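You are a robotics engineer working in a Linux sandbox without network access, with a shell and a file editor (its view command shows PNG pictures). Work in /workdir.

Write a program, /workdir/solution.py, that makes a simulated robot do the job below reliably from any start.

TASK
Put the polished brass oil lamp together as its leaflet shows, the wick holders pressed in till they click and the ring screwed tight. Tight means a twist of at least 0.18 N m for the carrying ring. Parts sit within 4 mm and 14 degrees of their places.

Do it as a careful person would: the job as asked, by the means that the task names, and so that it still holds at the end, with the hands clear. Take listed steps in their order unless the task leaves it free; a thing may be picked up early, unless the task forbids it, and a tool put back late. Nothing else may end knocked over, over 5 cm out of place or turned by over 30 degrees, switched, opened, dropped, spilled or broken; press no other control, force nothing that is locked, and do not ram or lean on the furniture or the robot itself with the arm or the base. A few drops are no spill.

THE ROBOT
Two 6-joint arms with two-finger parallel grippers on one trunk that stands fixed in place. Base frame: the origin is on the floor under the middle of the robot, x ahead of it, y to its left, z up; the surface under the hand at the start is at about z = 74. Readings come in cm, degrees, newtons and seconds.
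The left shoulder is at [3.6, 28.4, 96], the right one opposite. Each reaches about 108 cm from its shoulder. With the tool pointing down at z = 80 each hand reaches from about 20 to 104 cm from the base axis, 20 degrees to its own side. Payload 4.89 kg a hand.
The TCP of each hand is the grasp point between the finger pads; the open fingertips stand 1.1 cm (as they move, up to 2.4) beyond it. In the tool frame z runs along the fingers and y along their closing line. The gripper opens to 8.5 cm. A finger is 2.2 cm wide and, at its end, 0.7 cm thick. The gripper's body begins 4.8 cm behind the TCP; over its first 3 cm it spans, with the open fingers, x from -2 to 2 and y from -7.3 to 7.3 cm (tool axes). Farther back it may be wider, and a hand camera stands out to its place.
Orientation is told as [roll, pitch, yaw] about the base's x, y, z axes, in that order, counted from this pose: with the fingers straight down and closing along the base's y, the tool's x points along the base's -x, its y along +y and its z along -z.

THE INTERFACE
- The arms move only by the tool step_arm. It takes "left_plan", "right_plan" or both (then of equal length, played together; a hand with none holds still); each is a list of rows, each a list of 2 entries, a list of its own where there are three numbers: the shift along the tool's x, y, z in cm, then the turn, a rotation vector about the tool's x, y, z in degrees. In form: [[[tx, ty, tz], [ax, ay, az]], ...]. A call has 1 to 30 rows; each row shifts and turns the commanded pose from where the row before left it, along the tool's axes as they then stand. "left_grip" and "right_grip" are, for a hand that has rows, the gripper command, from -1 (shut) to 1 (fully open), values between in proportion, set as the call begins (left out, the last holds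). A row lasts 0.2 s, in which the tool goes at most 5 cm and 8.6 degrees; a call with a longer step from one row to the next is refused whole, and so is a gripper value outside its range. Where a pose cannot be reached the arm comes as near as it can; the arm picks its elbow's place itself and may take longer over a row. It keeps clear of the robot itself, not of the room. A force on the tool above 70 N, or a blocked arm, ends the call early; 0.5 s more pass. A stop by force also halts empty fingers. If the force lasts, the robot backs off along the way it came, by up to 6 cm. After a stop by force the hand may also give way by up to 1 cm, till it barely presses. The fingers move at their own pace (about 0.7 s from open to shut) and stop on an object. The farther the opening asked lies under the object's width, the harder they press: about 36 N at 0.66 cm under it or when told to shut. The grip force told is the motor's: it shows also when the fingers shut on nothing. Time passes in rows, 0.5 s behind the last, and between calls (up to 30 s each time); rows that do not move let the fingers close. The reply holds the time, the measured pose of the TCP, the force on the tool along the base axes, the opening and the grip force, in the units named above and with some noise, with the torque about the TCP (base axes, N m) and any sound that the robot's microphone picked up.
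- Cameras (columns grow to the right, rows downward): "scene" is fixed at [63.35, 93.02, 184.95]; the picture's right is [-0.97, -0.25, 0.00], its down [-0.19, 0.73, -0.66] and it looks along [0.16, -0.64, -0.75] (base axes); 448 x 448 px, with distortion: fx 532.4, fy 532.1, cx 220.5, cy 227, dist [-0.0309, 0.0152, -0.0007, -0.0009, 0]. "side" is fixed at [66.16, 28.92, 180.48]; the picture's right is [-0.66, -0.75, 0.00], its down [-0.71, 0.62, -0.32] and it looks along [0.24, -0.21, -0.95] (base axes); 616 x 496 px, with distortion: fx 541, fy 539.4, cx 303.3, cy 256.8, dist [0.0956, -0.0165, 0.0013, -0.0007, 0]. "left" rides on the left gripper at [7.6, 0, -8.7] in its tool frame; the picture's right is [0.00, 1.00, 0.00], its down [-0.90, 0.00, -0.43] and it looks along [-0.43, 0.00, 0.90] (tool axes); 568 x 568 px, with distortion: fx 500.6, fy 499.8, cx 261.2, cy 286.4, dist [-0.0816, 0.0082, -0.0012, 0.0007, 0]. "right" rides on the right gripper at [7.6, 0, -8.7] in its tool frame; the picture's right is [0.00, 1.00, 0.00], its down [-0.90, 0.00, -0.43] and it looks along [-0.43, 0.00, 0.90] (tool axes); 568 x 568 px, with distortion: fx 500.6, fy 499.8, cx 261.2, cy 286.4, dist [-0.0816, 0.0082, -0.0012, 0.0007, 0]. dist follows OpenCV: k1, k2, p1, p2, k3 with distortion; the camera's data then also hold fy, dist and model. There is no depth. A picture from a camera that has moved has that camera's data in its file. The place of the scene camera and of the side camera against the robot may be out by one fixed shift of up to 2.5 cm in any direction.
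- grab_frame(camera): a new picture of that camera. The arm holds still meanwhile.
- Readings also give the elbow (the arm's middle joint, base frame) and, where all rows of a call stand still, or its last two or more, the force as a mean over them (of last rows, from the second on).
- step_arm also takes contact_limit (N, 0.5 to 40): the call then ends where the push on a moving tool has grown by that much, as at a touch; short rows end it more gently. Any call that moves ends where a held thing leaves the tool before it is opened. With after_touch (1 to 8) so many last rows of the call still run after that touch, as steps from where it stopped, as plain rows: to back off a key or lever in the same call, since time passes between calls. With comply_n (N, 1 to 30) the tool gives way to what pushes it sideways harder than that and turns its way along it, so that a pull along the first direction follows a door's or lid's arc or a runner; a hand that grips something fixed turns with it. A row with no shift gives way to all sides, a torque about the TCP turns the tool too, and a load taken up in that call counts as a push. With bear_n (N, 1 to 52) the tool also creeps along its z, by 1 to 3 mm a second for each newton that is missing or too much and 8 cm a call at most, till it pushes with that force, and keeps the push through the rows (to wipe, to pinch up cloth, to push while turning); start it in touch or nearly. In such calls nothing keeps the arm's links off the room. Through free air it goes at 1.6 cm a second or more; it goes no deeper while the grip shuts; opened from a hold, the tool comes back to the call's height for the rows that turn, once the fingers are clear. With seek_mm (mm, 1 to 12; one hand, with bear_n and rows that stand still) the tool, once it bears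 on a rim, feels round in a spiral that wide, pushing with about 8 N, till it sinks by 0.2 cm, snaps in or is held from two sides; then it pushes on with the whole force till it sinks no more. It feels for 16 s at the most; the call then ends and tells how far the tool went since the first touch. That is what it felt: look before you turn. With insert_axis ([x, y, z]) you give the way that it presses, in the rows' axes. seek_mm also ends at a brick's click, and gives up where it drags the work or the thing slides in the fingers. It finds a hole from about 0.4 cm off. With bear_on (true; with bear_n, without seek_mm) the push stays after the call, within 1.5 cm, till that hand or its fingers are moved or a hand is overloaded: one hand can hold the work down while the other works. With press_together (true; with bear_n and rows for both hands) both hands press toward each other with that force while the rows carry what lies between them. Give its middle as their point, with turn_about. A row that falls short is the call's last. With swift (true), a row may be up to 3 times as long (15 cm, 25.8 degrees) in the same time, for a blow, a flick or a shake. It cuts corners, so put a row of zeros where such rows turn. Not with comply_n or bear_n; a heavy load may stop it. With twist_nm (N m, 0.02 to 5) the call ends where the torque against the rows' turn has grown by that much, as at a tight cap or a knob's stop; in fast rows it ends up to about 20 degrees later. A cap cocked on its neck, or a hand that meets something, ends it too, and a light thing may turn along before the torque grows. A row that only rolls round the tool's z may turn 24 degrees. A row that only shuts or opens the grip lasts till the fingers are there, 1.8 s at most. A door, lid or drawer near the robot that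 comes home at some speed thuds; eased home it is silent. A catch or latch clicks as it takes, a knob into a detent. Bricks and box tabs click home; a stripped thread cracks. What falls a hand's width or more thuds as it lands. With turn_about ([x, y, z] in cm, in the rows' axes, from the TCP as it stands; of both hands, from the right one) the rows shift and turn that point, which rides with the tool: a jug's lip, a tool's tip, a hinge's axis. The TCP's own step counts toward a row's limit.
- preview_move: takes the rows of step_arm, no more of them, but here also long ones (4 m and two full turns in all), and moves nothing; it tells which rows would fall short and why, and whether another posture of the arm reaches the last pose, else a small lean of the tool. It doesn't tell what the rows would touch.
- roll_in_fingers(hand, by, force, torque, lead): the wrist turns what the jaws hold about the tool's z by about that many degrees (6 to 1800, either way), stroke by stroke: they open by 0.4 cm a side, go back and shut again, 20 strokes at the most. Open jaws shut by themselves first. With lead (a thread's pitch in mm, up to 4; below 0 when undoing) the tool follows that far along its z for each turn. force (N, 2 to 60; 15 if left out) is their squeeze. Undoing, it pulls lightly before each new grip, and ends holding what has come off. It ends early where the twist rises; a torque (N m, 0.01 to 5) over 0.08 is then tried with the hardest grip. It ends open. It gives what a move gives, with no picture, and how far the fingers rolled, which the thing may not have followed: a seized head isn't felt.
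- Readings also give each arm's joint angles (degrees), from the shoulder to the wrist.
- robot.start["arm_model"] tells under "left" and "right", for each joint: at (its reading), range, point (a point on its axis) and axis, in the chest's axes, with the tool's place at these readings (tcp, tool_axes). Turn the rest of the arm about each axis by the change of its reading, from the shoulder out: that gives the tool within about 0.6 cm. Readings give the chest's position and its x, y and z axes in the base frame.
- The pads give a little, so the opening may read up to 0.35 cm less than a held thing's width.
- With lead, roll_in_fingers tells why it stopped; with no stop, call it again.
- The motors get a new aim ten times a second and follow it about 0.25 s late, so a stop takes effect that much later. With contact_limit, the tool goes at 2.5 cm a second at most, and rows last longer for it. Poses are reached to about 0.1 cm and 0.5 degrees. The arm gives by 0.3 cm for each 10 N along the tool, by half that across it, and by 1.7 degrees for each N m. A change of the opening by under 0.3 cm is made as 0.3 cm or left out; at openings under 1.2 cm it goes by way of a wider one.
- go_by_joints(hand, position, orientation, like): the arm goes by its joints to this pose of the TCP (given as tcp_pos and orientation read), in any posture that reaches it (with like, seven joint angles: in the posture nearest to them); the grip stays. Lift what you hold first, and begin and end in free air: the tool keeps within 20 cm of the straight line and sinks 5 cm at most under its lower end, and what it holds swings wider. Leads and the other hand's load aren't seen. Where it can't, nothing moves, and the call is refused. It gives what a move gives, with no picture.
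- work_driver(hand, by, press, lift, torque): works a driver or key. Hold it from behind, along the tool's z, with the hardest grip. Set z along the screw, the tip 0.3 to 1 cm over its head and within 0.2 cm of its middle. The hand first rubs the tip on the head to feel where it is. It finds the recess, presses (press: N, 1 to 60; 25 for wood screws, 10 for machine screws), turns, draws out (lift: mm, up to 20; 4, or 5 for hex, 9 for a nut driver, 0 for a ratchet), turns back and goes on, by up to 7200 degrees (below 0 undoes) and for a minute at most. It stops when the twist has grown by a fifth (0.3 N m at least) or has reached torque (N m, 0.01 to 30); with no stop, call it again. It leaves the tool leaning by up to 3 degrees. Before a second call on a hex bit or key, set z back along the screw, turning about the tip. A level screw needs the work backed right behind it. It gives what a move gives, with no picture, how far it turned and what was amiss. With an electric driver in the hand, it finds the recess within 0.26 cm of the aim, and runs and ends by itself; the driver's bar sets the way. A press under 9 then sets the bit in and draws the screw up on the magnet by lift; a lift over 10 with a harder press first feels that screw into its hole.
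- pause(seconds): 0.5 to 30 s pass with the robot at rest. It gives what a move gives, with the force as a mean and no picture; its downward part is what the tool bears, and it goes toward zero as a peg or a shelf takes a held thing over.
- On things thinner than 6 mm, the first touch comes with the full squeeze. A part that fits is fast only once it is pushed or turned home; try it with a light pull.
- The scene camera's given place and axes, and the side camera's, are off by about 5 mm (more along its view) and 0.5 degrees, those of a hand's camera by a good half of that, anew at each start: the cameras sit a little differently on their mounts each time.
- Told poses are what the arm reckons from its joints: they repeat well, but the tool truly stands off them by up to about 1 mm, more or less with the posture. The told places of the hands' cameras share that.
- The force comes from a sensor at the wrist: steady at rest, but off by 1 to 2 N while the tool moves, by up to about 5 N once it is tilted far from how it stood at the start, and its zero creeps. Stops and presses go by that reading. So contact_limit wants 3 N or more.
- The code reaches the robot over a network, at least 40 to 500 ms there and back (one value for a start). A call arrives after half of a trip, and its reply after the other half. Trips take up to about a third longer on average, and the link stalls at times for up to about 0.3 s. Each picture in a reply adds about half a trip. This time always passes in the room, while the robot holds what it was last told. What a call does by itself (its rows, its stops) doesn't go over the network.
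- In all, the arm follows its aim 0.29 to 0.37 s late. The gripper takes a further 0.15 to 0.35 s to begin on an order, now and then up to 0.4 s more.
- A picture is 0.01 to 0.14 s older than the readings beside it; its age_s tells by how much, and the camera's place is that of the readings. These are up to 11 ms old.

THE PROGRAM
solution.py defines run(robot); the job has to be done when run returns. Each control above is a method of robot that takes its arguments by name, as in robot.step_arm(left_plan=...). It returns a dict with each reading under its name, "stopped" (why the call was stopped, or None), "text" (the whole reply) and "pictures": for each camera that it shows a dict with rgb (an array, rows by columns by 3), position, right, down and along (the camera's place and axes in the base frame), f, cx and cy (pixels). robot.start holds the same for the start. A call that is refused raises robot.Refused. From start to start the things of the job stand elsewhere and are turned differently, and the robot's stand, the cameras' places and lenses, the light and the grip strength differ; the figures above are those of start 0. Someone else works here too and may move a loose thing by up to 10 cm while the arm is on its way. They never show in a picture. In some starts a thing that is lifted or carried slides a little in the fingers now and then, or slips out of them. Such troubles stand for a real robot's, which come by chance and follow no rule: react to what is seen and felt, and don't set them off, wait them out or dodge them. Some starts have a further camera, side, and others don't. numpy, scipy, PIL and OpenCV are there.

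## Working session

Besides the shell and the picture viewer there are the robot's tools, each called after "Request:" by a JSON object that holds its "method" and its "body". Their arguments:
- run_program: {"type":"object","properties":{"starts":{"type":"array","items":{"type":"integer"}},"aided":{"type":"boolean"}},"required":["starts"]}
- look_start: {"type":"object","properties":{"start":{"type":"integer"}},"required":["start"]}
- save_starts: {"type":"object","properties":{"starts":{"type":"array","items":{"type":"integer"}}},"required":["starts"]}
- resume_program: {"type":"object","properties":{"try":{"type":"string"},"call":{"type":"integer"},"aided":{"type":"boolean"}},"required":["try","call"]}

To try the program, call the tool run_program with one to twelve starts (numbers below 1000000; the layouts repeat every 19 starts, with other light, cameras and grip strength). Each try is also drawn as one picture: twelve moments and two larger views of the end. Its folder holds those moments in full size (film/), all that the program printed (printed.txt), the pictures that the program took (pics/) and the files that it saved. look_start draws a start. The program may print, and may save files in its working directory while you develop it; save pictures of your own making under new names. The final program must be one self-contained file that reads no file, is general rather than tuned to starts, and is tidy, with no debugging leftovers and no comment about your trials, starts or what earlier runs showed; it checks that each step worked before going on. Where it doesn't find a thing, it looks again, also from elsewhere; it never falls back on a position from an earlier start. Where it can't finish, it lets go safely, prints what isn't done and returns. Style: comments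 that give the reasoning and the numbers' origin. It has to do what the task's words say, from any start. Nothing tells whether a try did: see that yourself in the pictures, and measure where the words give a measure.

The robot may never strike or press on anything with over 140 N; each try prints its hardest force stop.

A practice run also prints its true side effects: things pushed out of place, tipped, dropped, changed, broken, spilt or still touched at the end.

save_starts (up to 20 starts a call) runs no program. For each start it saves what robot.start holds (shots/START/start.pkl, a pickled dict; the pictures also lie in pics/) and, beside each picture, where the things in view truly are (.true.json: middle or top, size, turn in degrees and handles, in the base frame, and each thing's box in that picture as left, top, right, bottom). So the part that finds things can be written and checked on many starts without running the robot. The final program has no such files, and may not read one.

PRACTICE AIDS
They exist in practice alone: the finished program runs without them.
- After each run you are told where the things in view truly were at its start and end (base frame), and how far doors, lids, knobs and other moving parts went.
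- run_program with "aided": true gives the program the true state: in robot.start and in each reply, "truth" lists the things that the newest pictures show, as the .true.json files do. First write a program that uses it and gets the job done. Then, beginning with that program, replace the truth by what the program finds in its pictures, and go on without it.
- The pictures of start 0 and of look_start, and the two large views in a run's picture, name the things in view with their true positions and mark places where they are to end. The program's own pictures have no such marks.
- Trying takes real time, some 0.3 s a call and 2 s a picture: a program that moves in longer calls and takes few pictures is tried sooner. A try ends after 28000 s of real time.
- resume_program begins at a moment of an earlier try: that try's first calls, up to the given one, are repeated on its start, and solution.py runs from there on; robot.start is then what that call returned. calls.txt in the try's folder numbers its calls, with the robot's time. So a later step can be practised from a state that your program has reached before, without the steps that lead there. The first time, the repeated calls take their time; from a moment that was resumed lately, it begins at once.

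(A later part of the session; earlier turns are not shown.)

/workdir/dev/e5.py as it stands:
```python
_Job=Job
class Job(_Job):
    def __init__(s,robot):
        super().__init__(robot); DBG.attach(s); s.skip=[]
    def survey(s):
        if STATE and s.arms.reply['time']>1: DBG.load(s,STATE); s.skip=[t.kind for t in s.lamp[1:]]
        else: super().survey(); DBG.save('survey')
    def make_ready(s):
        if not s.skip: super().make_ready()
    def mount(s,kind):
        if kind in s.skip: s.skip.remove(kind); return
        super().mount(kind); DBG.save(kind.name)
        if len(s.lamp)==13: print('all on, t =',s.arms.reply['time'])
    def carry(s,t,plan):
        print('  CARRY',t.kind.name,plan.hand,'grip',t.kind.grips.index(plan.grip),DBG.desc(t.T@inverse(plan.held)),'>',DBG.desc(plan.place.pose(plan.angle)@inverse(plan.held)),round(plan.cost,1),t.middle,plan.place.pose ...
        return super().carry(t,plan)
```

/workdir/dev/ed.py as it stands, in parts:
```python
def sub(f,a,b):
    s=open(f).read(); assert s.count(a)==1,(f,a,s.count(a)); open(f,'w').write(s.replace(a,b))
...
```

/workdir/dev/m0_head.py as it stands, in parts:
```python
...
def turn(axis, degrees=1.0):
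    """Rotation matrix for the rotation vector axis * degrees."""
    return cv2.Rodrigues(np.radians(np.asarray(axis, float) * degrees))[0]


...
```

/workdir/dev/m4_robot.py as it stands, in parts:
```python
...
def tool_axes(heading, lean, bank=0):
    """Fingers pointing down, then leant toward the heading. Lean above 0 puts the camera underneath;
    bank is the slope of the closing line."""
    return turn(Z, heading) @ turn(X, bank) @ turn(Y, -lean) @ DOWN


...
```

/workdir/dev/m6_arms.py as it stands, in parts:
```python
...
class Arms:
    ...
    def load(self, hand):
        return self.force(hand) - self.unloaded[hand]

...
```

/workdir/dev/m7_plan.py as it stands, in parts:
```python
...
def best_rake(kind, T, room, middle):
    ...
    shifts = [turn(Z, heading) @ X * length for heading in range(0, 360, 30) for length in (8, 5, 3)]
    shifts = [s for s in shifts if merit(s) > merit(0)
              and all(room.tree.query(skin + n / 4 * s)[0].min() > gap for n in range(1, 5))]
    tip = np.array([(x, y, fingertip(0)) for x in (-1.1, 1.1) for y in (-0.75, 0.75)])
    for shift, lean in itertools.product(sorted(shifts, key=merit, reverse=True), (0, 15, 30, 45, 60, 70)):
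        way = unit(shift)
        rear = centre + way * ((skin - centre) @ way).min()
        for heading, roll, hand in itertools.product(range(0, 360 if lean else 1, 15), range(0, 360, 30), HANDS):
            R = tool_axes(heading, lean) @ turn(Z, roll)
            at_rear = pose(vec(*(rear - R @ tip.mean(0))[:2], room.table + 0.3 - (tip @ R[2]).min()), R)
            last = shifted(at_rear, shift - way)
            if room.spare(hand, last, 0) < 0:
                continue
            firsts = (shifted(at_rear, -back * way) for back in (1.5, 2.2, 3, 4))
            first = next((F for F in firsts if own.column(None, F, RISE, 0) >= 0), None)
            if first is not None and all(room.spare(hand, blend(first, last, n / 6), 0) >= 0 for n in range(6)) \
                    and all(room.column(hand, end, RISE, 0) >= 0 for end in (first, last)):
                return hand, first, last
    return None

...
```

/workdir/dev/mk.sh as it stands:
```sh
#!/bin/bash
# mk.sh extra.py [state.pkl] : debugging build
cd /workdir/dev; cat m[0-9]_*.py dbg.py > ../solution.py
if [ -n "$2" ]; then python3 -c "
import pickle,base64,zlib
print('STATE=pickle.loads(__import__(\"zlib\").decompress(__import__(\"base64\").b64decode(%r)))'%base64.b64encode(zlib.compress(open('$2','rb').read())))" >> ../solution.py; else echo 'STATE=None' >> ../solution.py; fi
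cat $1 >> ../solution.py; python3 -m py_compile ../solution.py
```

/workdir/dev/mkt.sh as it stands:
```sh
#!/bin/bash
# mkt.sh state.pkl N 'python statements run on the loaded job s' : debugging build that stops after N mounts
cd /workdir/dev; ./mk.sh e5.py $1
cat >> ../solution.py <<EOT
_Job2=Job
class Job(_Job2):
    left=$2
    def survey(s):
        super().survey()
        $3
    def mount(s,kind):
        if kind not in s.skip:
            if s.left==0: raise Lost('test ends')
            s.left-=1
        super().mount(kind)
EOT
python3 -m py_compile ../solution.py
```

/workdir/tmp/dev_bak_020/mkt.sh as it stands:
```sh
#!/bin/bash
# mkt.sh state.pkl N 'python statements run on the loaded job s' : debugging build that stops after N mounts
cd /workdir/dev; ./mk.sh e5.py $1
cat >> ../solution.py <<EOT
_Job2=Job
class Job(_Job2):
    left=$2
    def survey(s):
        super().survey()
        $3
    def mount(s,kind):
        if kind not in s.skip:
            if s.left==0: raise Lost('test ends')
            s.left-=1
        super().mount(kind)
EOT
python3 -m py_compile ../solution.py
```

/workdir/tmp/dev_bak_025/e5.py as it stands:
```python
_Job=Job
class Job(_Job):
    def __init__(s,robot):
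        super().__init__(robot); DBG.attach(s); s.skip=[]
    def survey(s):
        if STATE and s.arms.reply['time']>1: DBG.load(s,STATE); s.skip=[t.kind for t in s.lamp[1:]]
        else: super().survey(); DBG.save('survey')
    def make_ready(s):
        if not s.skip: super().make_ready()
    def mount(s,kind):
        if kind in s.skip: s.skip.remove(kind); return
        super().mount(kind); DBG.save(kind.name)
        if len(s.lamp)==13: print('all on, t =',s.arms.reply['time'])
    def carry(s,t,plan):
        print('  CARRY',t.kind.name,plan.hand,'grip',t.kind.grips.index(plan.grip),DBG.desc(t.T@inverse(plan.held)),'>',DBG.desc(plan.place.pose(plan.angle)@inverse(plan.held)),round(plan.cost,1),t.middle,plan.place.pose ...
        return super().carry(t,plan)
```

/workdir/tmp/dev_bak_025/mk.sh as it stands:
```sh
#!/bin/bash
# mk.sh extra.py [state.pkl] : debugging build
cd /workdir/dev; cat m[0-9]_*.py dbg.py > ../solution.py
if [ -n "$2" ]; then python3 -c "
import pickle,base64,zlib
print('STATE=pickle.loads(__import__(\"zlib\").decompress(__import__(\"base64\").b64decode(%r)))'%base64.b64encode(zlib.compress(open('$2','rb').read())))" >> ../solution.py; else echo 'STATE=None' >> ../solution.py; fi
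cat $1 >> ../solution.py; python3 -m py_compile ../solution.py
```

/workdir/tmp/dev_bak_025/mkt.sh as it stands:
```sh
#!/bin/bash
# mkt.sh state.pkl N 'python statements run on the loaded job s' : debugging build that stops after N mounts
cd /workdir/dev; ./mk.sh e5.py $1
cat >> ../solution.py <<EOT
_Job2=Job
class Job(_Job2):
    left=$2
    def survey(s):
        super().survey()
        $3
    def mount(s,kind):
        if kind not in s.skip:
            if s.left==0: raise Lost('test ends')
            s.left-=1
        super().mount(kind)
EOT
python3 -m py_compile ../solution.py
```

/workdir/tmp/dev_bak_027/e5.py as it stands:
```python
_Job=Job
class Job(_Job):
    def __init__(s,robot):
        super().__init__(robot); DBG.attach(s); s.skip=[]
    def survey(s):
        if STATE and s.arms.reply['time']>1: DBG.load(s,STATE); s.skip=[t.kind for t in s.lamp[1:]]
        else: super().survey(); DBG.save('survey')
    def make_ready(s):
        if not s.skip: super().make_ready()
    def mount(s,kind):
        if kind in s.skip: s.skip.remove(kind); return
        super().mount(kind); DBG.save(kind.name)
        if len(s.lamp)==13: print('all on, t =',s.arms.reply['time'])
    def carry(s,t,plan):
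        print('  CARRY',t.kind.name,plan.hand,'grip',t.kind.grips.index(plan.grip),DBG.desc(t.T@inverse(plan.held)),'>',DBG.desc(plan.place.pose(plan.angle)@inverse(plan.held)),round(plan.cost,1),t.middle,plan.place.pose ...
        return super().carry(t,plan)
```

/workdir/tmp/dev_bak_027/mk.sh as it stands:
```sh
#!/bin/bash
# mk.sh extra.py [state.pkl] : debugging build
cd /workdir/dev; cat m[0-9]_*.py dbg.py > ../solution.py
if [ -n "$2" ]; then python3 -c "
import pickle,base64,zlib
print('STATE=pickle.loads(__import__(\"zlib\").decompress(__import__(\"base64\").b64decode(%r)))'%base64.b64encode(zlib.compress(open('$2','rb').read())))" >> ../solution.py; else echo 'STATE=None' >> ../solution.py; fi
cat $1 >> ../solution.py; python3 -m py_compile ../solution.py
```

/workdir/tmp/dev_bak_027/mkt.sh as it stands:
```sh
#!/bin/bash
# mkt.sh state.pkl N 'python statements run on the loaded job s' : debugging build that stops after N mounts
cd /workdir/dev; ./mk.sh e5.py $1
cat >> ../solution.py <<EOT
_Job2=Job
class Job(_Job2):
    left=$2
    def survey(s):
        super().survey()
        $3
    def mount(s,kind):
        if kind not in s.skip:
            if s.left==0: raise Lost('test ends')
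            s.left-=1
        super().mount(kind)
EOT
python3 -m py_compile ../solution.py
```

Request:
{"method": "run_program", "body": {"starts": [161,150,157,169], "aided": true}}

```text
start 161: the program ran to its end; ended at 966 s after 473 calls; force stops 0; side effects: none; picture: runs/028_start161/film.png
truly, at the start (base frame, cm): baluster middle [66.4, 6.3, 76.3], turned -85.0 degrees; drip pan middle [95.8, 34.8, 74.9], turned -135.0 degrees; shade bracket middle [72.2, 46.8, 74.7], turned -179.0 degrees; oil font middle [81.1, -12.3, 75.8], turned 59.0 degrees; font lid middle [66.7, 28.5, 76.1], turned -176.0 degrees; lamp shade middle [85.0, -29.2, 78.6], turned -90.0 degrees; lamp shade middle [85.0, -34.8, 78.6], turned -90.0 degrees; wick holder middle [69.8, 13.7, 74.7], turned -12.0 degrees; wick holder middle [64.6, -5.3, 74.7], turned -109.0 degrees; wick holder middle [93.1, -30.8, 74.7], turned 37.0 degrees; wick holder middle [63.2, -31.9, 74.7], turned -128.0 degrees; carrying ring middle [84.3, 20.8, 74.9], turned 160.0 degrees; lamp foot middle [81.0, 5.0, 83.5], turned -90.0 degrees
truly, at the end (base frame, cm): baluster middle [81.1, 5.0, 78.9], turned -87.0 degrees; drip pan middle [81.1, 5.0, 82.1], turned -153.0 degrees; shade bracket middle [81.1, 5.0, 83.7], turned -91.0 degrees; oil font middle [81.1, 5.0, 86.2], turned 89.0 degrees; font lid middle [81.1, 5.0, 90.1], turned 167.0 degrees; lamp shade middle [81.1, 12.5, 87.4], turned -91.0 degrees; lamp shade middle [80.9, -2.6, 87.4], turned -91.0 degrees; wick holder middle [77.2, 9.1, 88.5], turned 176.0 degrees; wick holder middle [85.1, 8.9, 88.6], turned 132.0 degrees; wick holder middle [77.0, 1.1, 88.5], turned -144.0 degrees; wick holder middle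 [85.0, 0.9, 88.6], turned -142.0 degrees; carrying ring middle [81.1, 5.0, 94.9], turned 51.0 degrees
84 shade bracket: it is not where it was
466 all on, t = 948.6

start 150: the program ran to its end; ended at 1034 s after 492 calls; force stops 0; side effects: none; picture: runs/028_start150/film.png
truly, at the start (base frame, cm): baluster middle [64.2, 20.0, 76.3], turned 56.0 degrees; drip pan middle [84.5, 44.2, 74.9], turned 88.0 degrees; shade bracket middle [72.7, 39.6, 74.7], turned -102.0 degrees; oil font middle [77.2, -10.0, 75.8], turned -141.0 degrees; font lid middle [66.8, 9.8, 76.1], turned -173.0 degrees; lamp shade middle [85.0, -29.2, 78.6], turned -90.0 degrees; lamp shade middle [85.0, -34.8, 78.6], turned -90.0 degrees; wick holder middle [74.2, 16.3, 74.7], turned 132.0 degrees; wick holder middle [84.0, -40.6, 74.7], turned 0.0 degrees; wick holder middle [62.9, -1.2, 74.7], turned -78.0 degrees; wick holder middle [61.3, -22.1, 74.7], turned -127.0 degrees; carrying ring middle [72.6, -22.4, 74.9], turned -33.0 degrees; lamp foot middle [81.0, 5.0, 83.5], turned -90.0 degrees
truly, at the end (base frame, cm): baluster middle [81.1, 4.9, 78.9], turned 56.0 degrees; drip pan middle [81.0, 4.9, 82.1], turned 66.0 degrees; shade bracket middle [81.0, 4.9, 83.7], turned -91.0 degrees; oil font middle [81.0, 4.9, 86.2], turned 177.0 degrees; font lid middle [81.0, 4.8, 90.1], turned -175.0 degrees; lamp shade middle [81.1, 12.5, 87.4], turned -91.0 degrees; lamp shade middle [80.9, -2.7, 87.4], turned -91.0 degrees; wick holder middle [77.2, 9.1, 88.5], turned -153.0 degrees; wick holder middle [76.8, 1.1, 88.5], turned -111.0 degrees; wick holder middle [85.2, 8.7, 88.6], turned 139.0 degrees; wick holder middle [84.8, 0.7, 88.6], turned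 -129.0 degrees; carrying ring middle [81.1, 5.0, 94.9], turned 49.0 degrees
485 all on, t = 1017.0

start 157: the program ran to its end; ended at 1033 s after 502 calls; force stops 0; side effects: none; picture: runs/028_start157/film.png
truly, at the start (base frame, cm): baluster middle [65.6, 25.1, 76.3], turned 5.0 degrees; drip pan middle [78.6, 27.1, 74.9], turned 49.0 degrees; shade bracket middle [71.4, 40.3, 74.7], turned 179.0 degrees; oil font middle [87.2, -4.7, 75.8], turned 22.0 degrees; font lid middle [64.0, 18.3, 76.1], turned -77.0 degrees; lamp shade middle [85.0, -24.2, 78.6], turned -90.0 degrees; lamp shade middle [85.0, -29.8, 78.6], turned -90.0 degrees; wick holder middle [97.0, -22.3, 74.7], turned -156.0 degrees; wick holder middle [61.8, -7.6, 74.7], turned 136.0 degrees; wick holder middle [83.9, -15.2, 74.7], turned 128.0 degrees; wick holder middle [92.5, -33.8, 74.7], turned -13.0 degrees; carrying ring middle [94.6, 19.4, 74.9], turned 152.0 degrees; lamp foot middle [81.0, 10.0, 83.5], turned -90.0 degrees
truly, at the end (base frame, cm): baluster middle [81.0, 10.0, 78.9], turned 4.0 degrees; drip pan middle [81.1, 10.0, 82.1], turned 35.0 degrees; shade bracket middle [81.1, 10.0, 83.7], turned -91.0 degrees; oil font middle [81.1, 10.0, 86.2], turned -1.0 degrees; font lid middle [81.1, 10.0, 90.1], turned -75.0 degrees; lamp shade middle [81.1, 17.6, 87.4], turned -91.0 degrees; lamp shade middle [81.0, 2.4, 87.4], turned -90.0 degrees; wick holder middle [77.0, 6.0, 88.5], turned -151.0 degrees; wick holder middle [85.1, 13.9, 88.6], turned 128.0 degrees; wick holder middle [85.0, 5.9, 88.6], turned -136.0 degrees; wick holder middle [77.1, 14.0, 88.6], turned 179.0 degrees; carrying ring middle [81.1, 10.0, 94.9], turned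 51.0 degrees
92 shade bracket: stopped in row 5 (left hand): the held thing left the tool; the commanded pose is now the measured one
495 all on, t = 1015.3

start 169: the program ran to its end; ended at 1107 s after 520 calls; force stops 0; side effects: none; picture: runs/028_start169/film.png
truly, at the start (base frame, cm): baluster middle [64.2, 20.0, 76.3], turned 56.0 degrees; drip pan middle [84.5, 44.2, 74.9], turned 88.0 degrees; shade bracket middle [72.7, 39.6, 74.7], turned -102.0 degrees; oil font middle [77.2, -10.0, 75.8], turned -141.0 degrees; font lid middle [66.8, 9.8, 76.1], turned -173.0 degrees; lamp shade middle [85.0, -29.2, 78.6], turned -90.0 degrees; lamp shade middle [85.0, -34.8, 78.6], turned -90.0 degrees; wick holder middle [74.2, 16.3, 74.7], turned 132.0 degrees; wick holder middle [84.0, -40.6, 74.7], turned 0.0 degrees; wick holder middle [62.9, -1.2, 74.7], turned -78.0 degrees; wick holder middle [61.3, -22.1, 74.7], turned -127.0 degrees; carrying ring middle [72.6, -22.4, 74.9], turned -33.0 degrees; lamp foot middle [81.0, 5.0, 83.5], turned -90.0 degrees
truly, at the end (base frame, cm): baluster middle [81.0, 5.0, 78.9], turned 31.0 degrees; drip pan middle [81.0, 4.9, 82.1], turned 74.0 degrees; shade bracket middle [81.0, 4.9, 83.7], turned 93.0 degrees; oil font middle [80.9, 4.9, 86.2], turned -177.0 degrees; font lid middle [80.9, 5.0, 90.1], turned -169.0 degrees; lamp shade middle [81.3, -2.6, 87.4], turned 92.0 degrees; lamp shade middle [80.7, 12.5, 87.4], turned -87.0 degrees; wick holder middle [85.1, 1.1, 88.6], turned -134.0 degrees; wick holder middle [76.8, 8.8, 88.5], turned -157.0 degrees; wick holder middle [84.8, 9.1, 88.6], turned 133.0 degrees; wick holder middle [77.1, 0.8, 88.6], turned 153.0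 degrees; carrying ring middle [81.0, 5.0, 94.9], turned 57.0 degrees
459 lamp shade: stopped in row 5 (right hand): the held thing left the tool; the commanded pose is now the measured one
512 all on, t = 1084.6
```

```bash
cd /workdir/dev; grep -n "^#" ../runs/027_start161/log.txt | sed -n '1,400p' | grep -v "^[0-9]*:#   \(press\|eased\|twist\|turn\|lowered\|lined\|down\|held\|seen\|seated\)" | cut -c1-200 | tail -40; ls ../runs/027_start161/; grep -c . ../runs/027_start161/calls.txt
```

```text
553:#   detected wick holder [101.01 -30.07  74.74] [1.   0.97]
554:# wick holder: no hand can get it to its place
558:#   detected wick holder [101.07 -30.05  74.74] [1.]
562:#   detected wick holder [101.05 -30.07  74.74] [1. 1.]
563:# wick holder: no hand can get it to its place
567:#   detected wick holder [101.07 -30.06  74.74] [1.]
571:#   detected wick holder [101.03 -30.07  74.74] [1.   0.94]
572:# wick holder: no hand can get it to its place
576:#   detected wick holder [101.05 -30.07  74.74] [1.]
580:#   detected wick holder [101.02 -30.09  74.74] [1.   0.97]
581:# wick holder: no hand can get it to its place
585:#   detected wick holder [101.04 -30.06  74.74] [1.]
589:#   detected wick holder [101.01 -30.08  74.74] [1.   0.94]
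590:# wick holder: no hand can get it to its place
594:#   detected wick holder [101.05 -30.1   74.74] [1.]
598:#   detected wick holder [101.03 -30.08  74.74] [1.   0.94]
599:# wick holder: no hand can get it to its place
603:#   detected wick holder [101.04 -30.08  74.74] [1.]
607:#   detected wick holder [101.02 -30.09  74.74] [1.   0.97]
608:# wick holder: no hand can get it to its place
612:#   detected wick holder [101.05 -30.08  74.74] [1.]
616:#   detected wick holder [101.03 -30.1   74.74] [1.   0.95]
617:# wick holder: no hand can get it to its place
621:#   detected wick holder [101.09 -30.08  74.74] [1.]
625:#   detected wick holder [101.05 -30.07  74.74] [1.   0.97]
626:# wick holder: no hand can get it to its place
630:#   detected wick holder [101.04 -30.08  74.74] [1.]
634:#   detected wick holder [101.02 -30.08  74.74] [1.   0.95]
635:# wick holder: no hand can get it to its place
639:#   detected wick holder [101.04 -30.08  74.74] [1.]
643:#   detected wick holder [101.03 -30.09  74.74] [1.   0.97]
644:# wick holder: no hand can get it to its place
648:#   detected wick holder [101.08 -30.08  74.74] [1.]
652:#   detected wick holder [101.03 -30.08  74.74] [1.   0.95]
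653:# wick holder: no hand can get it to its place
657:#   detected wick holder [101.05 -30.07  74.74] [1.]
661:#   detected wick holder [101.04 -30.08  74.74] [1.   0.95]
662:# wick holder: no hand can get it to its place
663:#    Traceback (most recent call last):
674:# Stopped: the wick holder would not go on. Not done: wick holder, lamp shade, lamp shade.
calls.txt
film
film.png
log.txt
looks.pkl
pics
printed.txt
solution.py
state_103.pkl
state_128.pkl
state_148.pkl
state_253.pkl
state_295.pkl
state_332.pkl
state_38.pkl
state_382.pkl
state_61.pkl
state_83.pkl
454
```

```bash
cd /workdir/dev; cat t_rake.py; python3 -c "
import pickle
d=pickle.load(open('/workdir/tmp/layouts.pkl','rb')); print(type(d), len(d)); k=list(d)[0] if isinstance(d,dict) else 0; print(k, d[k].keys() if isinstance(d[k],dict) else type(d[k]))"; grep -n "RAKE\|leaflet" ../runs/028_start161/log.txt | head
```

```text
from t_mc import *
import time as _time
def trial(b,t,tag):
    for k in range(4):
        t0=_time.time(); r=best_rake(t.kind,t.T,b.room([t]),b.middle()); print(tag,t.middle,r and (r[0],r[1][:3,3],r[2][:3,3],r[1][:3,2]),round(_time.time()-t0,1),flush=True)
        if not r: break
        d=(r[2]-r[1])[:3,3]; t.T=shifted(t.T,d-unit(d)*1)
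        if is_handy(t.kind,t.T,b.room([t])): print('handy',t.middle); break
for seed in (1055,1082):
    s,b,t=case(seed); trial(b,t,seed)
for p,h in (((101,-30.1),99),((103,-29),0),((108,-35),0),((112,-40),40),((92,-8),0),((91,5),0),((88.6,5),0),((73.5,5),90),((87.6,-32),0)):
    b,t=staged(9,WICK,np.random.default_rng(0)); t.T=pose((*p,b.table),turn(Z,h))@WICK.rests[0]; trial(b,t,p)
<class 'dict'> 19
9 dict_keys(['things', 'lamp', 'mounts', 'gains', 'table', 'call', 'leaflet'])
```

```bash
cd /workdir/dev; sed -n 535,556p ../runs/027_start161/log.txt | cut -c1-220; python3 - <<'E'
import pickle
d=pickle.load(open('/workdir/tmp/layouts.pkl','rb'))
st=pickle.load(open('/workdir/runs/027_start161/state_382.pkl','rb'))
print(st['leaflet'].min(0),st['leaflet'].max(0),d[9]['leaflet'].min(0),d[9]['leaflet'].max(0))
st['leaflet']=d[9]['leaflet']
pickle.dump(st,open('/workdir/tmp/st161.pkl','wb'))
E
./mk.sh e5.py /workdir/tmp/st161.pkl
```

```text
#   detected wick holder [101.06 -30.09  74.74] [1. 1.]
# wick holder: no hand can get it to its place
397 850.9 R 10  [91.13, -30.16, 99.25] h0 l2 F [-0.2, 0.4, -0.3] [-0.04, -0.05, 0.0] 8.51  
398 picture right
#   seated wick holder [-0.  0.  0.] 0.0 0
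#   detected wick holder [101.04 -30.08  74.74] [1.]
399 853.3 R 7  [94.01, -37.05, 99.19] h45 l2 F [-0.3, 0.6, 0.1] [-0.07, -0.03, -0.01] 8.51  
400 picture right
#   seated wick holder [-0.  0.  0.] 0.0 0
#   detected wick holder [101.02 -30.06  74.74] [1.   0.97]
# wick holder: no hand can get it to its place
401 885.6 R 7  [91.2, -30.04, 99.12] h-0 l2 F [-1.0, 0.3, -0.3] [-0.02, -0.16, 0.0] 8.51  
402 picture right
#   seated wick holder [-0.  0.  0.] 0.0 0
#   detected wick holder [101.02 -30.07  74.74] [1.]
403 888.0 R 7  [93.98, -37.04, 99.23] h45 l2 F [-0.8, 0.8, -0.3] [-0.09, -0.11, 0.0] 8.51  
404 picture right
#   seated wick holder [-0.  0.  0.] 0.0 0
#   detected wick holder [101.01 -30.07  74.74] [1.   0.97]
# wick holder: no hand can get it to its place
405 920.3 R 7  [91.1, -30.07, 99.07] h-0 l3 F [-0.5, 0.3, -0.2] [-0.01, -0.09, 0.01] 8.51  
406 picture right
[ 93.58963527 -29.83462276  74.01433548] [115.65763079  17.52909946 101.21433548] [ 93.21429066 -28.21934224  74.01433548] [109.21383964  15.57691621 100.41433548]
```

Request:
{"method": "resume_program", "body": {"try": "027_start161", "call": 382, "aided": true}}

```text
start 161: the program ran to its end; ended at 1028 s after 119 calls; force stops 0; side effects: none; picture: runs/029_start161/film.png
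truly, at the start (base frame, cm): baluster middle [66.4, 6.3, 76.3], turned -85.0 degrees; drip pan middle [95.8, 34.8, 74.9], turned -135.0 degrees; shade bracket middle [72.2, 46.8, 74.7], turned -179.0 degrees; oil font middle [81.1, -12.3, 75.8], turned 59.0 degrees; font lid middle [66.7, 28.5, 76.1], turned -176.0 degrees; lamp shade middle [85.0, -29.2, 78.6], turned -90.0 degrees; lamp shade middle [85.0, -34.8, 78.6], turned -90.0 degrees; wick holder middle [69.8, 13.7, 74.7], turned -12.0 degrees; wick holder middle [64.6, -5.3, 74.7], turned -109.0 degrees; wick holder middle [93.1, -30.8, 74.7], turned 37.0 degrees; wick holder middle [63.2, -31.9, 74.7], turned -128.0 degrees; carrying ring middle [84.3, 20.8, 74.9], turned 160.0 degrees; lamp foot middle [81.0, 5.0, 83.5], turned -90.0 degrees
truly, at the end (base frame, cm): baluster middle [81.1, 5.0, 78.9], turned -83.0 degrees; drip pan middle [81.0, 5.0, 82.1], turned -154.0 degrees; shade bracket middle [81.0, 5.0, 83.7], turned 90.0 degrees; oil font middle [81.1, 5.0, 86.2], turned 90.0 degrees; font lid middle [81.0, 5.0, 90.1], turned 166.0 degrees; lamp shade middle [81.1, 12.6, 87.4], turned -90.0 degrees; lamp shade middle [81.0, -2.6, 87.4], turned -90.0 degrees; wick holder middle [77.1, 9.1, 88.6], turned 143.0 degrees; wick holder middle [85.1, 9.0, 88.6], turned 133.0 degrees; wick holder middle [77.0, 1.1, 88.5], turned 60.0 degrees; wick holder middle [85.0, 1.0, 88.6], turned -140.0 degrees; carrying ring middle [81.0, 5.0, 94.9], turned 53.0 degrees
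391 wick holder: the fingers missed it
494 all on, t = 1010.6
```

```bash
cd /workdir/dev; sed -n 1,90p ../runs/029_start161/log.txt | cut -c1-220
```

```text
#   CARRY wick holder right grip 0 h37 l4 > h0 l4 3.2 [ 93.26 -30.9   74.74] [ 80.45 -14.    74.74]
383 795.4 R 1 {'grip': -0.13} [62.05, 0.37, 96.56] h30 l49 F [-1.08, -1.69, 0.85] [0.15, -0.01, 0.12] 3.72  
384 801.7 R 28  [93.66, -30.56, 81.73] h37 l4 F [-0.8, 0.4, 0.2] [-0.03, -0.11, -0.01] 3.72  
385 picture right UNKNOWN seedling pot [130.0, -54.1, 78.3] t0 y180.0
#   seen wick holder [-0.07  0.07  0.  ] [ 0.96 82.  ]
386 804.4 R 4 {'contact_limit': 6} [93.6, -30.54, 77.48] h37 l4 F [-1.0, 0.3, 0.1] [-0.01, -0.15, 0.0] 3.72  
387 805.9 R 4 {'contact_limit': 5} [93.6, -30.53, 76.69] h37 l4 F [-0.7, 0.4, 0.3] [-0.04, -0.1, 0.01] 3.72  
#   down None [ 0.04  0.02 -0.02]
388 807.2 R 1 {'grip': -1.0} [93.6, -30.54, 76.7] h37 l4 F [-0.69, 0.44, 0.35] [-0.03, -0.11, 0.01] 0.0  
389 808.1 R 1  [93.6, -30.53, 76.7] h37 l4 F [-0.71, 0.45, 0.34] [-0.05, -0.11, 0.01] 0.0  
390 809.6 R 1 {'grip': -0.13} [93.6, -30.54, 76.7] h37 l4 F [-0.69, 0.44, 0.34] [-0.05, -0.1, 0.0] 3.67  
391 811.1 R 4  [93.57, -30.55, 81.66] h37 l4 F [-0.9, 0.2, -0.1] [0.0, -0.14, -0.03] 3.67  
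# wick holder: the fingers missed it
392 812.7 R 1 {'grip': 1.0} [93.57, -30.54, 81.67] h37 l4 F [-0.78, 0.22, -0.25] [0.0, -0.13, -0.02] 8.51  
393 814.8 R 7  [83.17, -30.79, 99.15] h-0 l3 F [-0.6, 0.7, -0.4] [-0.09, -0.09, -0.01] 8.51  
394 picture right OFF wick holder [-15.86  31.06  13.79] tilt -90 true [100.9, -30.0, 74.8] t90 y99.0
#   seated wick holder [-0.  0.  0.] 0.0 0
#   detected wick holder [101.07 -30.08  74.74] [1.]
395 817.8 R 10  [89.81, -40.08, 99.22] h70 l2 F [-1.0, 0.5, -0.3] [-0.06, -0.14, -0.02] 8.51  
396 picture right
#   seated wick holder [-0.  0.  0.] 0.0 0
#   detected wick holder [101.07 -30.09  74.74] [1. 1.]
#   CARRY wick holder right grip 3 h-130 l-56 > h-110 l-56 8.3 [101.07 -30.09  74.74] [ 80.66 -14.78  74.74]
397 829.1 R 1 {'grip': -0.27} [89.86, -40.13, 99.2] h70 l2 F [-0.59, 0.77, -0.36] [-0.12, -0.09, -0.01] 3.17  
398 835.9 R 30  [100.31, -31.34, 81.66] h-126 l-54 F [-0.5, -2.5, 0.9] [0.14, 0.06, 0.15] 3.17  
399 836.8 R 1  [100.06, -31.04, 81.34] h-130 l-56 F [-0.5, -2.6, 1.0] [0.15, 0.06, 0.16] 3.17  
400 picture right
#   seen wick holder [-0.14 -0.09  0.  ] [ 0.9 86. ]
401 839.4 R 4 {'contact_limit': 6} [99.93, -31.18, 77.25] h-131 l-56 F [-0.5, -2.6, 0.7] [0.16, 0.05, 0.19] 3.17  
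402 841.1 R 5 {'contact_limit': 5} [100.02, -31.29, 76.3] h-131 l-56 F [-0.5, -2.9, 0.5] [0.21, 0.04, 0.21] 3.17  
#   down None [ 0.05 -0.08 -0.07]
403 842.4 R 1 {'grip': -1.0} [100.02, -31.29, 76.31] h-131 l-56 F [-0.29, -2.84, 0.72] [0.23, 0.06, 0.23] 1.76  
404 843.5 R 1  [100.02, -31.29, 76.31] h-131 l-56 F [-0.26, -2.81, 0.99] [0.2, 0.06, 0.21] 1.76  
405 845.2 R 5  [100.02, -31.27, 81.29] h-131 l-56 F [-0.3, -2.8, -0.1] [0.23, 0.02, 0.18] 1.76  
406 picture right HELD wick holder [-0.   -0.12  0.02] tilt +0
#   swept 0 [-0.14  0.28 -0.22] [10.08  0.53 -6.9 ] 0.17 86 0.6 105
#   held 1.76 [-0.14  0.02  0.  ] [-0.5  12.21  0.31] (0.6, 105)
407 850.0 R 17  [81.18, -15.1, 79.89] h-122 l-56 F [-0.3, -2.8, 0.2] [0.21, 0.04, 0.17] 1.76  
408 852.0 R 6 {'contact_limit': 6} [81.3, -15.12, 76.9] h-122 l-56 F [-0.3, -3.0, 0.2] [0.22, 0.04, 0.17] 1.76  
409 picture right HELD wick holder [-0.03 -0.12  0.04] tilt -0
#   lined [-0.02  0.01  0.02] [-0.37  0.24 -0.22] [array([-0.1,  0.5,  0.1,  0.3,  0.2,  0. ])] [array([  0.6, 108. ])]
410 854.3 R 5 {'contact_limit': 6} [81.18, -15.09, 76.86] h-122 l-55 F [-0.4, -2.4, 0.2] [0.17, 0.04, 0.11] 1.76  
411 857.0 R 10 {'contact_limit': 6} [81.17, -15.09, 76.33] h-122 l-55 F [-0.4, -2.5, 1.2] [0.25, 0.07, 0.2] 1.76 stopped in row 10 (right hand): TOUCH 
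#   lowered [-0.04 -0.    0.01] [ 0.  -0.1  1. ]
412 858.4 R 1 {'grip': -0.27} [81.17, -15.09, 76.34] h-122 l-55 F [-0.41, -2.88, 0.27] [0.24, 0.01, 0.14] 3.12  
413 859.5 R 2  [81.18, -15.09, 79.3] h-122 l-55 F [-0.3, -2.6, -0.2] [0.27, -0.01, 0.12] 3.12  
#   CARRY wick holder right grip 0 h30 l-8 > h15 l82 1.8 [ 82.   -14.    74.74] [77.04  1.1  87.04]
414 861.5 R 1 {'grip': -0.13} [81.18, -15.08, 79.3] h-123 l-55 F [-0.39, -2.69, 0.04] [0.25, 0.0, 0.1] 3.72  
415 868.2 R 30  [82.9, -13.43, 81.73] h30 l-8 F [-0.6, 1.1, -0.4] [-0.13, -0.1, 0.03] 3.72  
416 picture right
#   seen wick holder [0.04 0.14 0.  ] [ 0.99 82.  ]
417 870.8 R 4 {'contact_limit': 6} [83.05, -13.36, 77.6] h30 l-8 F [-0.3, 0.8, -0.5] [-0.11, -0.05, 0.03] 3.72  
418 872.3 R 4 {'contact_limit': 6} [82.96, -13.26, 77.5] h30 l-8 F [-0.4, 1.3, -0.7] [-0.17, -0.05, 0.03] 3.72  
419 873.8 R 4 {'contact_limit': 5} [82.94, -13.27, 76.71] h30 l-8 F [-0.7, 0.8, -0.4] [-0.1, -0.1, 0.02] 3.72  
#   down None [-0.04  0.04 -0.03]
420 875.4 R 1 {'grip': -1.0} [82.94, -13.27, 76.72] h30 l-8 F [-0.68, 0.88, -0.22] [-0.12, -0.08, 0.03] 1.47  
421 876.3 R 1  [82.94, -13.27, 76.72] h30 l-8 F [-0.68, 0.92, -0.2] [-0.11, -0.11, 0.03] 1.47  
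422 878.0 R 5  [82.96, -13.3, 81.79] h30 l-8 F [-0.6, 1.0, -1.0] [-0.13, -0.09, 0.01] 1.47  
423 picture right HELD wick holder [ 0.12 -0.03  0.01] tilt +0
#   held 1.47 [ 0.09  0.01 -0.01] [0.63 0.05 0.  ] (0.78, 100)
424 883.6 L 23  [47.99, 52.02, 105.94] h-0 l-0 F [-0.7, -0.4, -0.2] [0.07, -0.09, -0.01] 2.4  
425 889.8 R 27  [75.0, 0.54, 94.06] h15 l83 F [-0.9, -1.8, 0.1] [0.0, 0.04, 0.24] 1.47  
426 891.9 R 7 {'contact_limit': 6} [75.13, 0.6, 91.07] h15 l83 F [-0.7, -1.8, 0.8] [-0.02, 0.14, 0.27] 1.47  
427 893.7 L 1 {'grip': 1.0} [48.02, 52.01, 105.94] h-0 l-0 F [-1.3, -0.02, 0.46] [0.04, -0.19, 0.0] 8.51  
428 897.2 L 14  [68.42, 16.2, 96.54] h-60 l49 F [-1.4, -5.2, -0.8] [0.53, -0.15, 0.42] 8.51  
429 picture left HELD wick holder [ 0.03 -0.07 -0.01] tilt -1
430 picture right
#   lined [-0.05 -0.06 -0.09] [ 0.21 -0.38 -0.03] [array([-0.9,  0.2, -0.3, -0.2,  0.1,  0. ]), array([-1.4, -0.6, -0.5,  0.4, -0.2,  0. ])] [array([  0.78, 100.  ]), array([  0.71, 323.  ]), array([ 1., 17.]), array([  
431 900.2 R 4 {'contact_limit': 6} [75.05, 0.55, 90.97] h15 l83 F [-0.8, -1.5, 0.7] [-0.03, 0.12, 0.22] 1.47  
432 901.7 R 4 {'contact_limit': 6} [75.09, 0.47, 90.89] h15 l83 F [-1.0, -1.5, 0.5] [-0.02, 0.09, 0.21] 1.47  
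433 905.7 R 18 {'contact_limit': 6} [75.08, 0.52, 89.73] h15 l83 F [-0.1, -2.2, 2.1] [-0.01, 0.05, 0.27] 1.47 stopped in row 17 (right hand): TOUCH 
#   lowered [-0.    0.02  0.17] [ 0.9 -0.7  1.6]
434 907.3 R 1 {'grip': -0.13} [75.07, 0.52, 89.73] h15 l83 F [-0.5, -2.02, 1.02] [-0.01, 0.08, 0.26] 3.67  
435 908.2 R 1  [75.07, 0.51, 91.2] h15 l83 F [-0.7, -1.3, 0.3] [0.0, 0.03, 0.17] 3.67  
436 picture right
437 909.6 R 1 {'grip': -0.44} [75.07, 0.52, 91.2] h15 l83 F [-0.7, -1.51, 0.26] [0.01, 0.03, 0.23] 2.35  
438 910.5 R 1  [75.65, 0.64, 91.43] h15 l78 F [-0.2, -1.8, 0.7] [0.01, 0.11, 0.25] 2.35  
439 911.6 R 2  [75.7, 0.79, 90.89] h15 l78 F [-0.7, -1.7, 0.8] [0.0, 0.1, 0.24] 2.35  
440 913.2 R 1 {'grip': -1.0} [75.71, 0.76, 90.87] h15 l78 F [-0.45, -1.94, 0.81] [-0.04, 0.12, 0.19] 0.55  
441 914.1 R 1  [75.71, 0.76, 90.87] h15 l78 F [-0.23, -2.68, 0.81] [-0.04, 0.1, 0.16] 0.55  
#   press [0.06 0.06 0.34] [ 0.47 -0.98  0.01] 0.55 
442 915.6 R 4  [75.7, 0.74, 90.84] h15 l78 F [-0.35, -2.35, 4.25] [-0.01, 0.09, 0.19] 0.55  
#   press [0.05 0.04 0.31] [ 0.35 -0.65  3.45] 0.55 
443 917.1 R 4  [75.68, 0.73, 90.82] h15 l78 F [-0.31, -2.26, 9.99] [0.01, -0.01, 0.2] 0.55  
#   press [0.03 0.03 0.29] [ 0.39 -0.56  9.19] 0.55 
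444 918.6 R 4  [75.67, 0.73, 90.75] h15 l79 F [0.02, -2.13, 13.5] [0.02, -0.08, 0.17] 0.55  
#   press [0.02 0.03 0.22] [ 0.72 -0.43 12.7 ] 0.55 
445 920.1 R 4  [75.65, 0.73, 90.73] h15 l79 F [0.1, -2.07, 17.52] [0.03, -0.11, 0.17] 0.55  
#   press [0.   0.03 0.2 ] [ 0.8  -0.37 16.72] 0.55 
446 921.6 R 4  [75.68, 0.66, 90.59] h15 l79 F [0.85, -1.89, 21.41] [0.06, -0.18, 0.2] 0.55  ['heard: snap']
```

```bash
cd /workdir/dev; grep "== state" ../runs/028_start157/log.txt; grep "== state" ../runs/028_start169/log.txt; grep -n "CARRY" ../runs/028_start157/log.txt | cut -c1-200
```

```text
#   == state survey at call 38
#   == state baluster at call 63
#   == state drip pan at call 85
#   == state shade bracket at call 125
#   == state oil font at call 149
#   == state font lid at call 176
#   == state carrying ring at call 300
#   == state wick holder at call 343
#   == state wick holder at call 383
#   == state wick holder at call 419
#   == state wick holder at call 455
#   == state lamp shade at call 475
#   == state lamp shade at call 495
#   == state survey at call 38
#   == state baluster at call 64
#   == state drip pan at call 87
#   == state shade bracket at call 108
#   == state oil font at call 131
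#   == state font lid at call 155
#   == state carrying ring at call 285
#   == state wick holder at call 322
#   == state wick holder at call 361
#   == state wick holder at call 398
#   == state wick holder at call 452
#   == state lamp shade at call 493
#   == state lamp shade at call 512
40:#   CARRY baluster left grip 0 h-16 l40 > h-15 l40 1.2 [65.62 25.14 76.3 ] [81.05 10.02 76.59]
74:#   CARRY drip pan left grip 0 h2 l32 > h-16 l32 1.3 [78.63 27.15 74.9 ] [81.12 10.01 81.21]
104:#   CARRY shade bracket left grip 0 h-1 l-28 > h-91 l-28 1.9 [71.4  40.38 74.7 ] [81.1  10.01 83.  ]
130:#   CARRY shade bracket left grip 0 h-4 l-36 > h89 l-36 2.0 [71.38 40.23 74.7 ] [81.1  10.01 83.  ]
160:#   CARRY oil font right grip 0 h22 l32 > h-1 l32 1.3 [87.24 -4.71 75.81] [81.02  9.93 84.42]
192:#   CARRY font lid left grip 0 h-17 l0 > h-15 l0 0.7 [64.05 18.4  76.1 ] [80.99 10.   88.02]
227:#   CARRY carrying ring left grip 0 h61 l12 > h0 l12 3.5 [94.66 19.38 74.89] [65.4  24.   75.54]
251:#   CARRY carrying ring left grip 0 h0 l-48 > h0 l56 2.2 [68.   24.   74.89] [68.   24.   73.99]
273:#   CARRY carrying ring left grip 0 h0 l0 > h-15 l-0 0.7 [68.   24.   76.67] [81.12 10.03 92.21]
394:#   CARRY wick holder left grip 0 h136 l-8 > h-46 l82 3.4 [61.83 -7.59 74.72] [85.26 13.86 87.  ]
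455:#   CARRY wick holder right grip 0 h128 l-12 > h44 l78 2.5 [ 83.91 -15.26  74.72] [85.14  5.95 87.  ]
513:#   CARRY wick holder right grip 0 h-13 l-8 > h-1 l82 2.2 [ 92.6  -33.83  74.72] [77.03 14.02 86.99]
563:#   CARRY wick holder right grip 0 h-156 l-8 > h29 l82 2.6 [ 97.04 -22.34  74.72] [76.94  6.08 86.98]
616:#   CARRY lamp shade right grip 0 h0 l24 > h-0 l24 1.0 [ 84.99 -24.26  78.63] [81.   17.57 83.01]
644:#   CARRY lamp shade right grip 0 h0 l28 > h-1 l28 1.2 [ 85.   -29.86  78.63] [80.96  2.45 83.06]
```

```bash
cd /workdir/dev; ./mkt.sh ../runs/028_start157/state_383.pkl 2 'for w in sorted([t for t in s.loose() if t.kind is WICK], key=lambda t:-t.middle[0]): s.rake(w); s.search([WICK])'
```

```text
(no output)
```

Request:
{"method": "resume_program", "body": {"try": "028_start157", "call": 383, "aided": true}}

```text
start 157: the program ran to its end; ended at 986 s after 94 calls; force stops 0; side effects: none; picture: runs/030_start157/film.png
truly, at the start (base frame, cm): baluster middle [65.6, 25.1, 76.3], turned 5.0 degrees; drip pan middle [78.6, 27.1, 74.9], turned 49.0 degrees; shade bracket middle [71.4, 40.3, 74.7], turned 179.0 degrees; oil font middle [87.2, -4.7, 75.8], turned 22.0 degrees; font lid middle [64.0, 18.3, 76.1], turned -77.0 degrees; lamp shade middle [85.0, -24.2, 78.6], turned -90.0 degrees; lamp shade middle [85.0, -29.8, 78.6], turned -90.0 degrees; wick holder middle [97.0, -22.3, 74.7], turned -156.0 degrees; wick holder middle [61.8, -7.6, 74.7], turned 136.0 degrees; wick holder middle [83.9, -15.2, 74.7], turned 128.0 degrees; wick holder middle [92.5, -33.8, 74.7], turned -13.0 degrees; carrying ring middle [94.6, 19.4, 74.9], turned 152.0 degrees; lamp foot middle [81.0, 10.0, 83.5], turned -90.0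 degrees
truly, at the end (base frame, cm): baluster middle [81.0, 10.0, 78.9], turned 4.0 degrees; drip pan middle [81.1, 10.0, 82.1], turned 36.0 degrees; shade bracket middle [81.1, 10.0, 83.7], turned -90.0 degrees; oil font middle [81.1, 10.0, 86.2], turned -1.0 degrees; font lid middle [81.1, 10.0, 90.1], turned -75.0 degrees; lamp shade middle [85.0, -24.2, 78.6], turned -90.0 degrees; lamp shade middle [85.0, -29.8, 78.6], turned -90.0 degrees; wick holder middle [77.0, 6.0, 88.5], turned -40.0 degrees; wick holder middle [85.1, 13.9, 88.6], turned 128.0 degrees; wick holder middle [85.0, 5.9, 88.6], turned -136.0 degrees; wick holder middle [77.1, 14.0, 88.6], turned -117.0 degrees; carrying ring middle [81.1, 10.0, 94.9], turned 51.0 degrees
475 Stopped: test ends. Not done: lamp shade, lamp shade.
```

```bash
cd /workdir/dev; sed -n 1,45p ../runs/030_start157/log.txt | cut -c1-220
```

```text
#   RAKE right [ 97.04 -22.34  74.72] [ 97.91 -24.94  76.92] [ 93.31 -16.98  76.92] [ 0.26  0.   -0.97]
384 809.5 R 1 {'grip': -1.0} [84.04, 5.04, 92.94] h44 l78 F [-0.03, -1.4, -1.69] [0.22, -0.35, 0.07] 0.0  
385 810.5 R 1  [84.04, 5.04, 92.94] h44 l78 F [-0.05, -1.4, -1.71] [0.22, -0.38, 0.09] 0.0  
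386 815.2 R 20  [97.85, -24.95, 81.75] h-0 l15 F [0.1, 0.1, 0.8] [-0.02, 0.02, -0.01] 0.0  
387 818.0 R 10 {'contact_limit': 4} [97.86, -24.88, 76.93] h0 l15 F [-0.3, -0.2, 0.7] [0.01, -0.03, 0.01] 0.0  
388 820.9 R 30 {'contact_limit': 7} [96.62, -22.48, 77.31] h0 l16 F [0.4, -0.2, 0.5] [0.01, 0.05, 0.01] 0.0 stopped in row 12 (right hand): TOUCH 
389 822.4 R 4  [96.67, -22.57, 82.27] h0 l16 F [0.3, -0.4, 0.1] [0.05, 0.02, 0.01] 0.0  
390 824.2 R 1 {'grip': 1.0} [96.67, -22.57, 82.27] h0 l16 F [0.23, -0.15, 0.12] [0.0, 0.01, -0.01] 8.51  
391 826.3 R 7  [85.86, -19.91, 99.23] h0 l2 F [0.4, 0.0, 0.0] [0.01, 0.05, 0.0] 8.51  
392 picture right OFF wick holder [ -3.9  -12.83   0.02] tilt -0 true [96.5, -21.0, 74.7] t90 y113.0
#   seated wick holder [-0. -0.  0.] 0.0 0
#   seated wick holder [-0.  0.  0.] 0.0 0
#   detected wick holder [ 96.45 -20.97  74.72] [0.97]
393 829.3 R 10  [92.32, -29.14, 99.11] h70 l2 F [-0.1, 0.7, -0.4] [-0.1, -0.02, 0.0] 8.51  
394 picture right
#   seated wick holder [-0. -0.  0.] 0.0 0
#   seated wick holder [-0.  0.  0.] 0.0 0
#   detected wick holder [ 96.48 -21.    74.72] [0.97 0.97]
#   RAKE right [ 92.6  -33.83  74.72] [ 94.09 -31.26  76.72] [ 89.49 -39.22  76.72] [ 0.  0. -1.]
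395 831.4 R 1 {'grip': -1.0} [92.33, -29.14, 99.12] h70 l2 F [-0.21, 0.53, 0.05] [-0.09, -0.03, -0.01] 0.0  
396 832.4 R 1  [92.32, -29.14, 99.12] h70 l2 F [-0.19, 0.52, 0.05] [-0.11, -0.04, 0.0] 0.0  
397 835.1 R 10  [94.06, -31.24, 81.64] h0 l0 F [-0.1, 0.7, -0.2] [-0.11, -0.02, 0.01] 0.0  
398 837.8 R 10 {'contact_limit': 4} [94.11, -31.22, 76.82] h0 l-0 F [0.1, 0.0, 0.5] [0.0, 0.0, 0.01] 0.0  
399 840.5 R 30 {'contact_limit': 7} [93.04, -33.36, 77.16] h0 l0 F [-0.4, 0.3, 0.3] [-0.05, -0.07, -0.01] 0.0 stopped in row 11 (right hand): TOUCH 
400 842.1 R 4  [93.03, -33.34, 82.18] h0 l0 F [-0.5, 0.6, 0.0] [-0.1, -0.07, -0.01] 0.0  
401 844.0 R 1 {'grip': 1.0} [93.04, -33.33, 82.17] h0 l0 F [-0.23, 0.23, -0.14] [-0.05, -0.1, -0.01] 8.48  
402 846.1 R 7  [81.59, -35.94, 99.12] h0 l2 F [0.1, 0.5, -0.3] [-0.06, 0.0, -0.01] 8.48  
403 picture right OFF wick holder [ 4.38 13.9   0.02] tilt +0 true [92.1, -34.9, 74.7] t90 y-103.0
#   seated wick holder [-0. -0.  0.] 0.0 0
#   seated wick holder [-0.  0.  0.] 0.0 0
#   detected wick holder [ 92.16 -34.9   74.72] [1.]
404 849.1 R 10  [88.23, -45.24, 99.19] h70 l3 F [-0.1, 0.6, 0.0] [-0.09, -0.03, 0.01] 8.48  
405 picture right
#   seated wick holder [-0. -0.  0.] 0.0 0
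#   seated wick holder [-0.  0.  0.] 0.0 0
#   detected wick holder [ 92.15 -34.95  74.72] [1.   0.98]
#   CARRY wick holder right grip 0 h-13 l-8 > h-1 l82 1.9 [ 92.15 -34.95  74.72] [77.03 14.02 86.99]
406 852.3 R 1 {'grip': -0.13} [88.23, -45.23, 99.21] h70 l3 F [-0.19, 0.6, 0.06] [-0.06, -0.04, 0.01] 3.68  
407 855.4 R 12  [93.03, -35.12, 81.69] h-13 l-8 F [-0.1, 0.9, 0.0] [-0.11, -0.05, 0.02] 3.68  
408 picture right
#   seen wick holder [0.03 0.06 0.  ] [ 1. 80.]
409 858.0 R 4 {'contact_limit': 6} [93.16, -35.11, 77.45] h-13 l-8 F [-0.2, 0.8, 0.2] [-0.11, -0.05, 0.02] 3.68  
410 859.5 R 4 {'contact_limit': 5} [93.1, -35.19, 76.67] h-13 l-8 F [-0.1, 0.8, 0.1] [-0.11, -0.03, 0.03] 3.68  
#   down None [-0.04 -0.08 -0.02]
411 861.1 R 1 {'grip': -1.0} [93.09, -35.18, 76.67] h-13 l-8 F [-0.12, 0.77, 0.46] [-0.14, -0.06, 0.03] 1.47  
```

```bash
cd /workdir/dev; cat ed.py; python3 - <<'E'
from ed import *
sub('m7_plan.py',"""            R = tool_axes(heading, lean) @ turn(Z, roll)
            at_rear""","""            R = tool_axes(heading, lean) @ turn(Z, roll)
            if abs(R[:, 1] @ way) > 0.3:
                continue
            at_rear""")
E
./mkt.sh ../runs/028_start157/state_383.pkl 0 'for w in sorted([t for t in s.loose() if t.kind is WICK], key=lambda t:-t.middle[0]): s.rake(w); s.search([WICK])'
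```

```text
def sub(f,a,b):
    s=open(f).read(); assert s.count(a)==1,(f,a,s.count(a)); open(f,'w').write(s.replace(a,b))
def between(f,a,b,new):
    s=open(f).read(); assert s.count(a)==1,(f,a,s.count(a)); i=s.index(a); j=s.index(b,i) if b else len(s); open(f,'w').write(s[:i]+new+s[j:])
```

Request:
{"method": "resume_program", "body": {"try": "028_start157", "call": 383, "aided": true}}

```text
start 157: the program ran to its end; ended at 862 s after 23 calls; force stops 0; side effects: none; picture: runs/031_start157/film.png
truly, at the start (base frame, cm): baluster middle [65.6, 25.1, 76.3], turned 5.0 degrees; drip pan middle [78.6, 27.1, 74.9], turned 49.0 degrees; shade bracket middle [71.4, 40.3, 74.7], turned 179.0 degrees; oil font middle [87.2, -4.7, 75.8], turned 22.0 degrees; font lid middle [64.0, 18.3, 76.1], turned -77.0 degrees; lamp shade middle [85.0, -24.2, 78.6], turned -90.0 degrees; lamp shade middle [85.0, -29.8, 78.6], turned -90.0 degrees; wick holder middle [97.0, -22.3, 74.7], turned -156.0 degrees; wick holder middle [61.8, -7.6, 74.7], turned 136.0 degrees; wick holder middle [83.9, -15.2, 74.7], turned 128.0 degrees; wick holder middle [92.5, -33.8, 74.7], turned -13.0 degrees; carrying ring middle [94.6, 19.4, 74.9], turned 152.0 degrees; lamp foot middle [81.0, 10.0, 83.5], turned -90.0 degrees
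truly, at the end (base frame, cm): drip pan middle [81.1, 10.0, 82.1], turned 36.0 degrees; shade bracket middle [81.1, 10.0, 83.7], turned -90.0 degrees; oil font middle [81.1, 10.0, 86.2], turned -1.0 degrees; font lid middle [81.1, 10.0, 90.1], turned -75.0 degrees; lamp shade middle [85.0, -24.2, 78.6], turned -90.0 degrees; lamp shade middle [85.0, -29.8, 78.6], turned -90.0 degrees; wick holder middle [93.1, -15.2, 74.7], turned -61.0 degrees; wick holder middle [85.1, 13.9, 88.6], turned 128.0 degrees; wick holder middle [85.0, 5.9, 88.5], turned -136.0 degrees; wick holder middle [89.9, -41.2, 74.7], turned 84.0 degrees; carrying ring middle [81.1, 10.0, 94.9], turned 51.0 degrees
405 Stopped: test ends. Not done: wick holder, wick holder, lamp shade, lamp shade.
```

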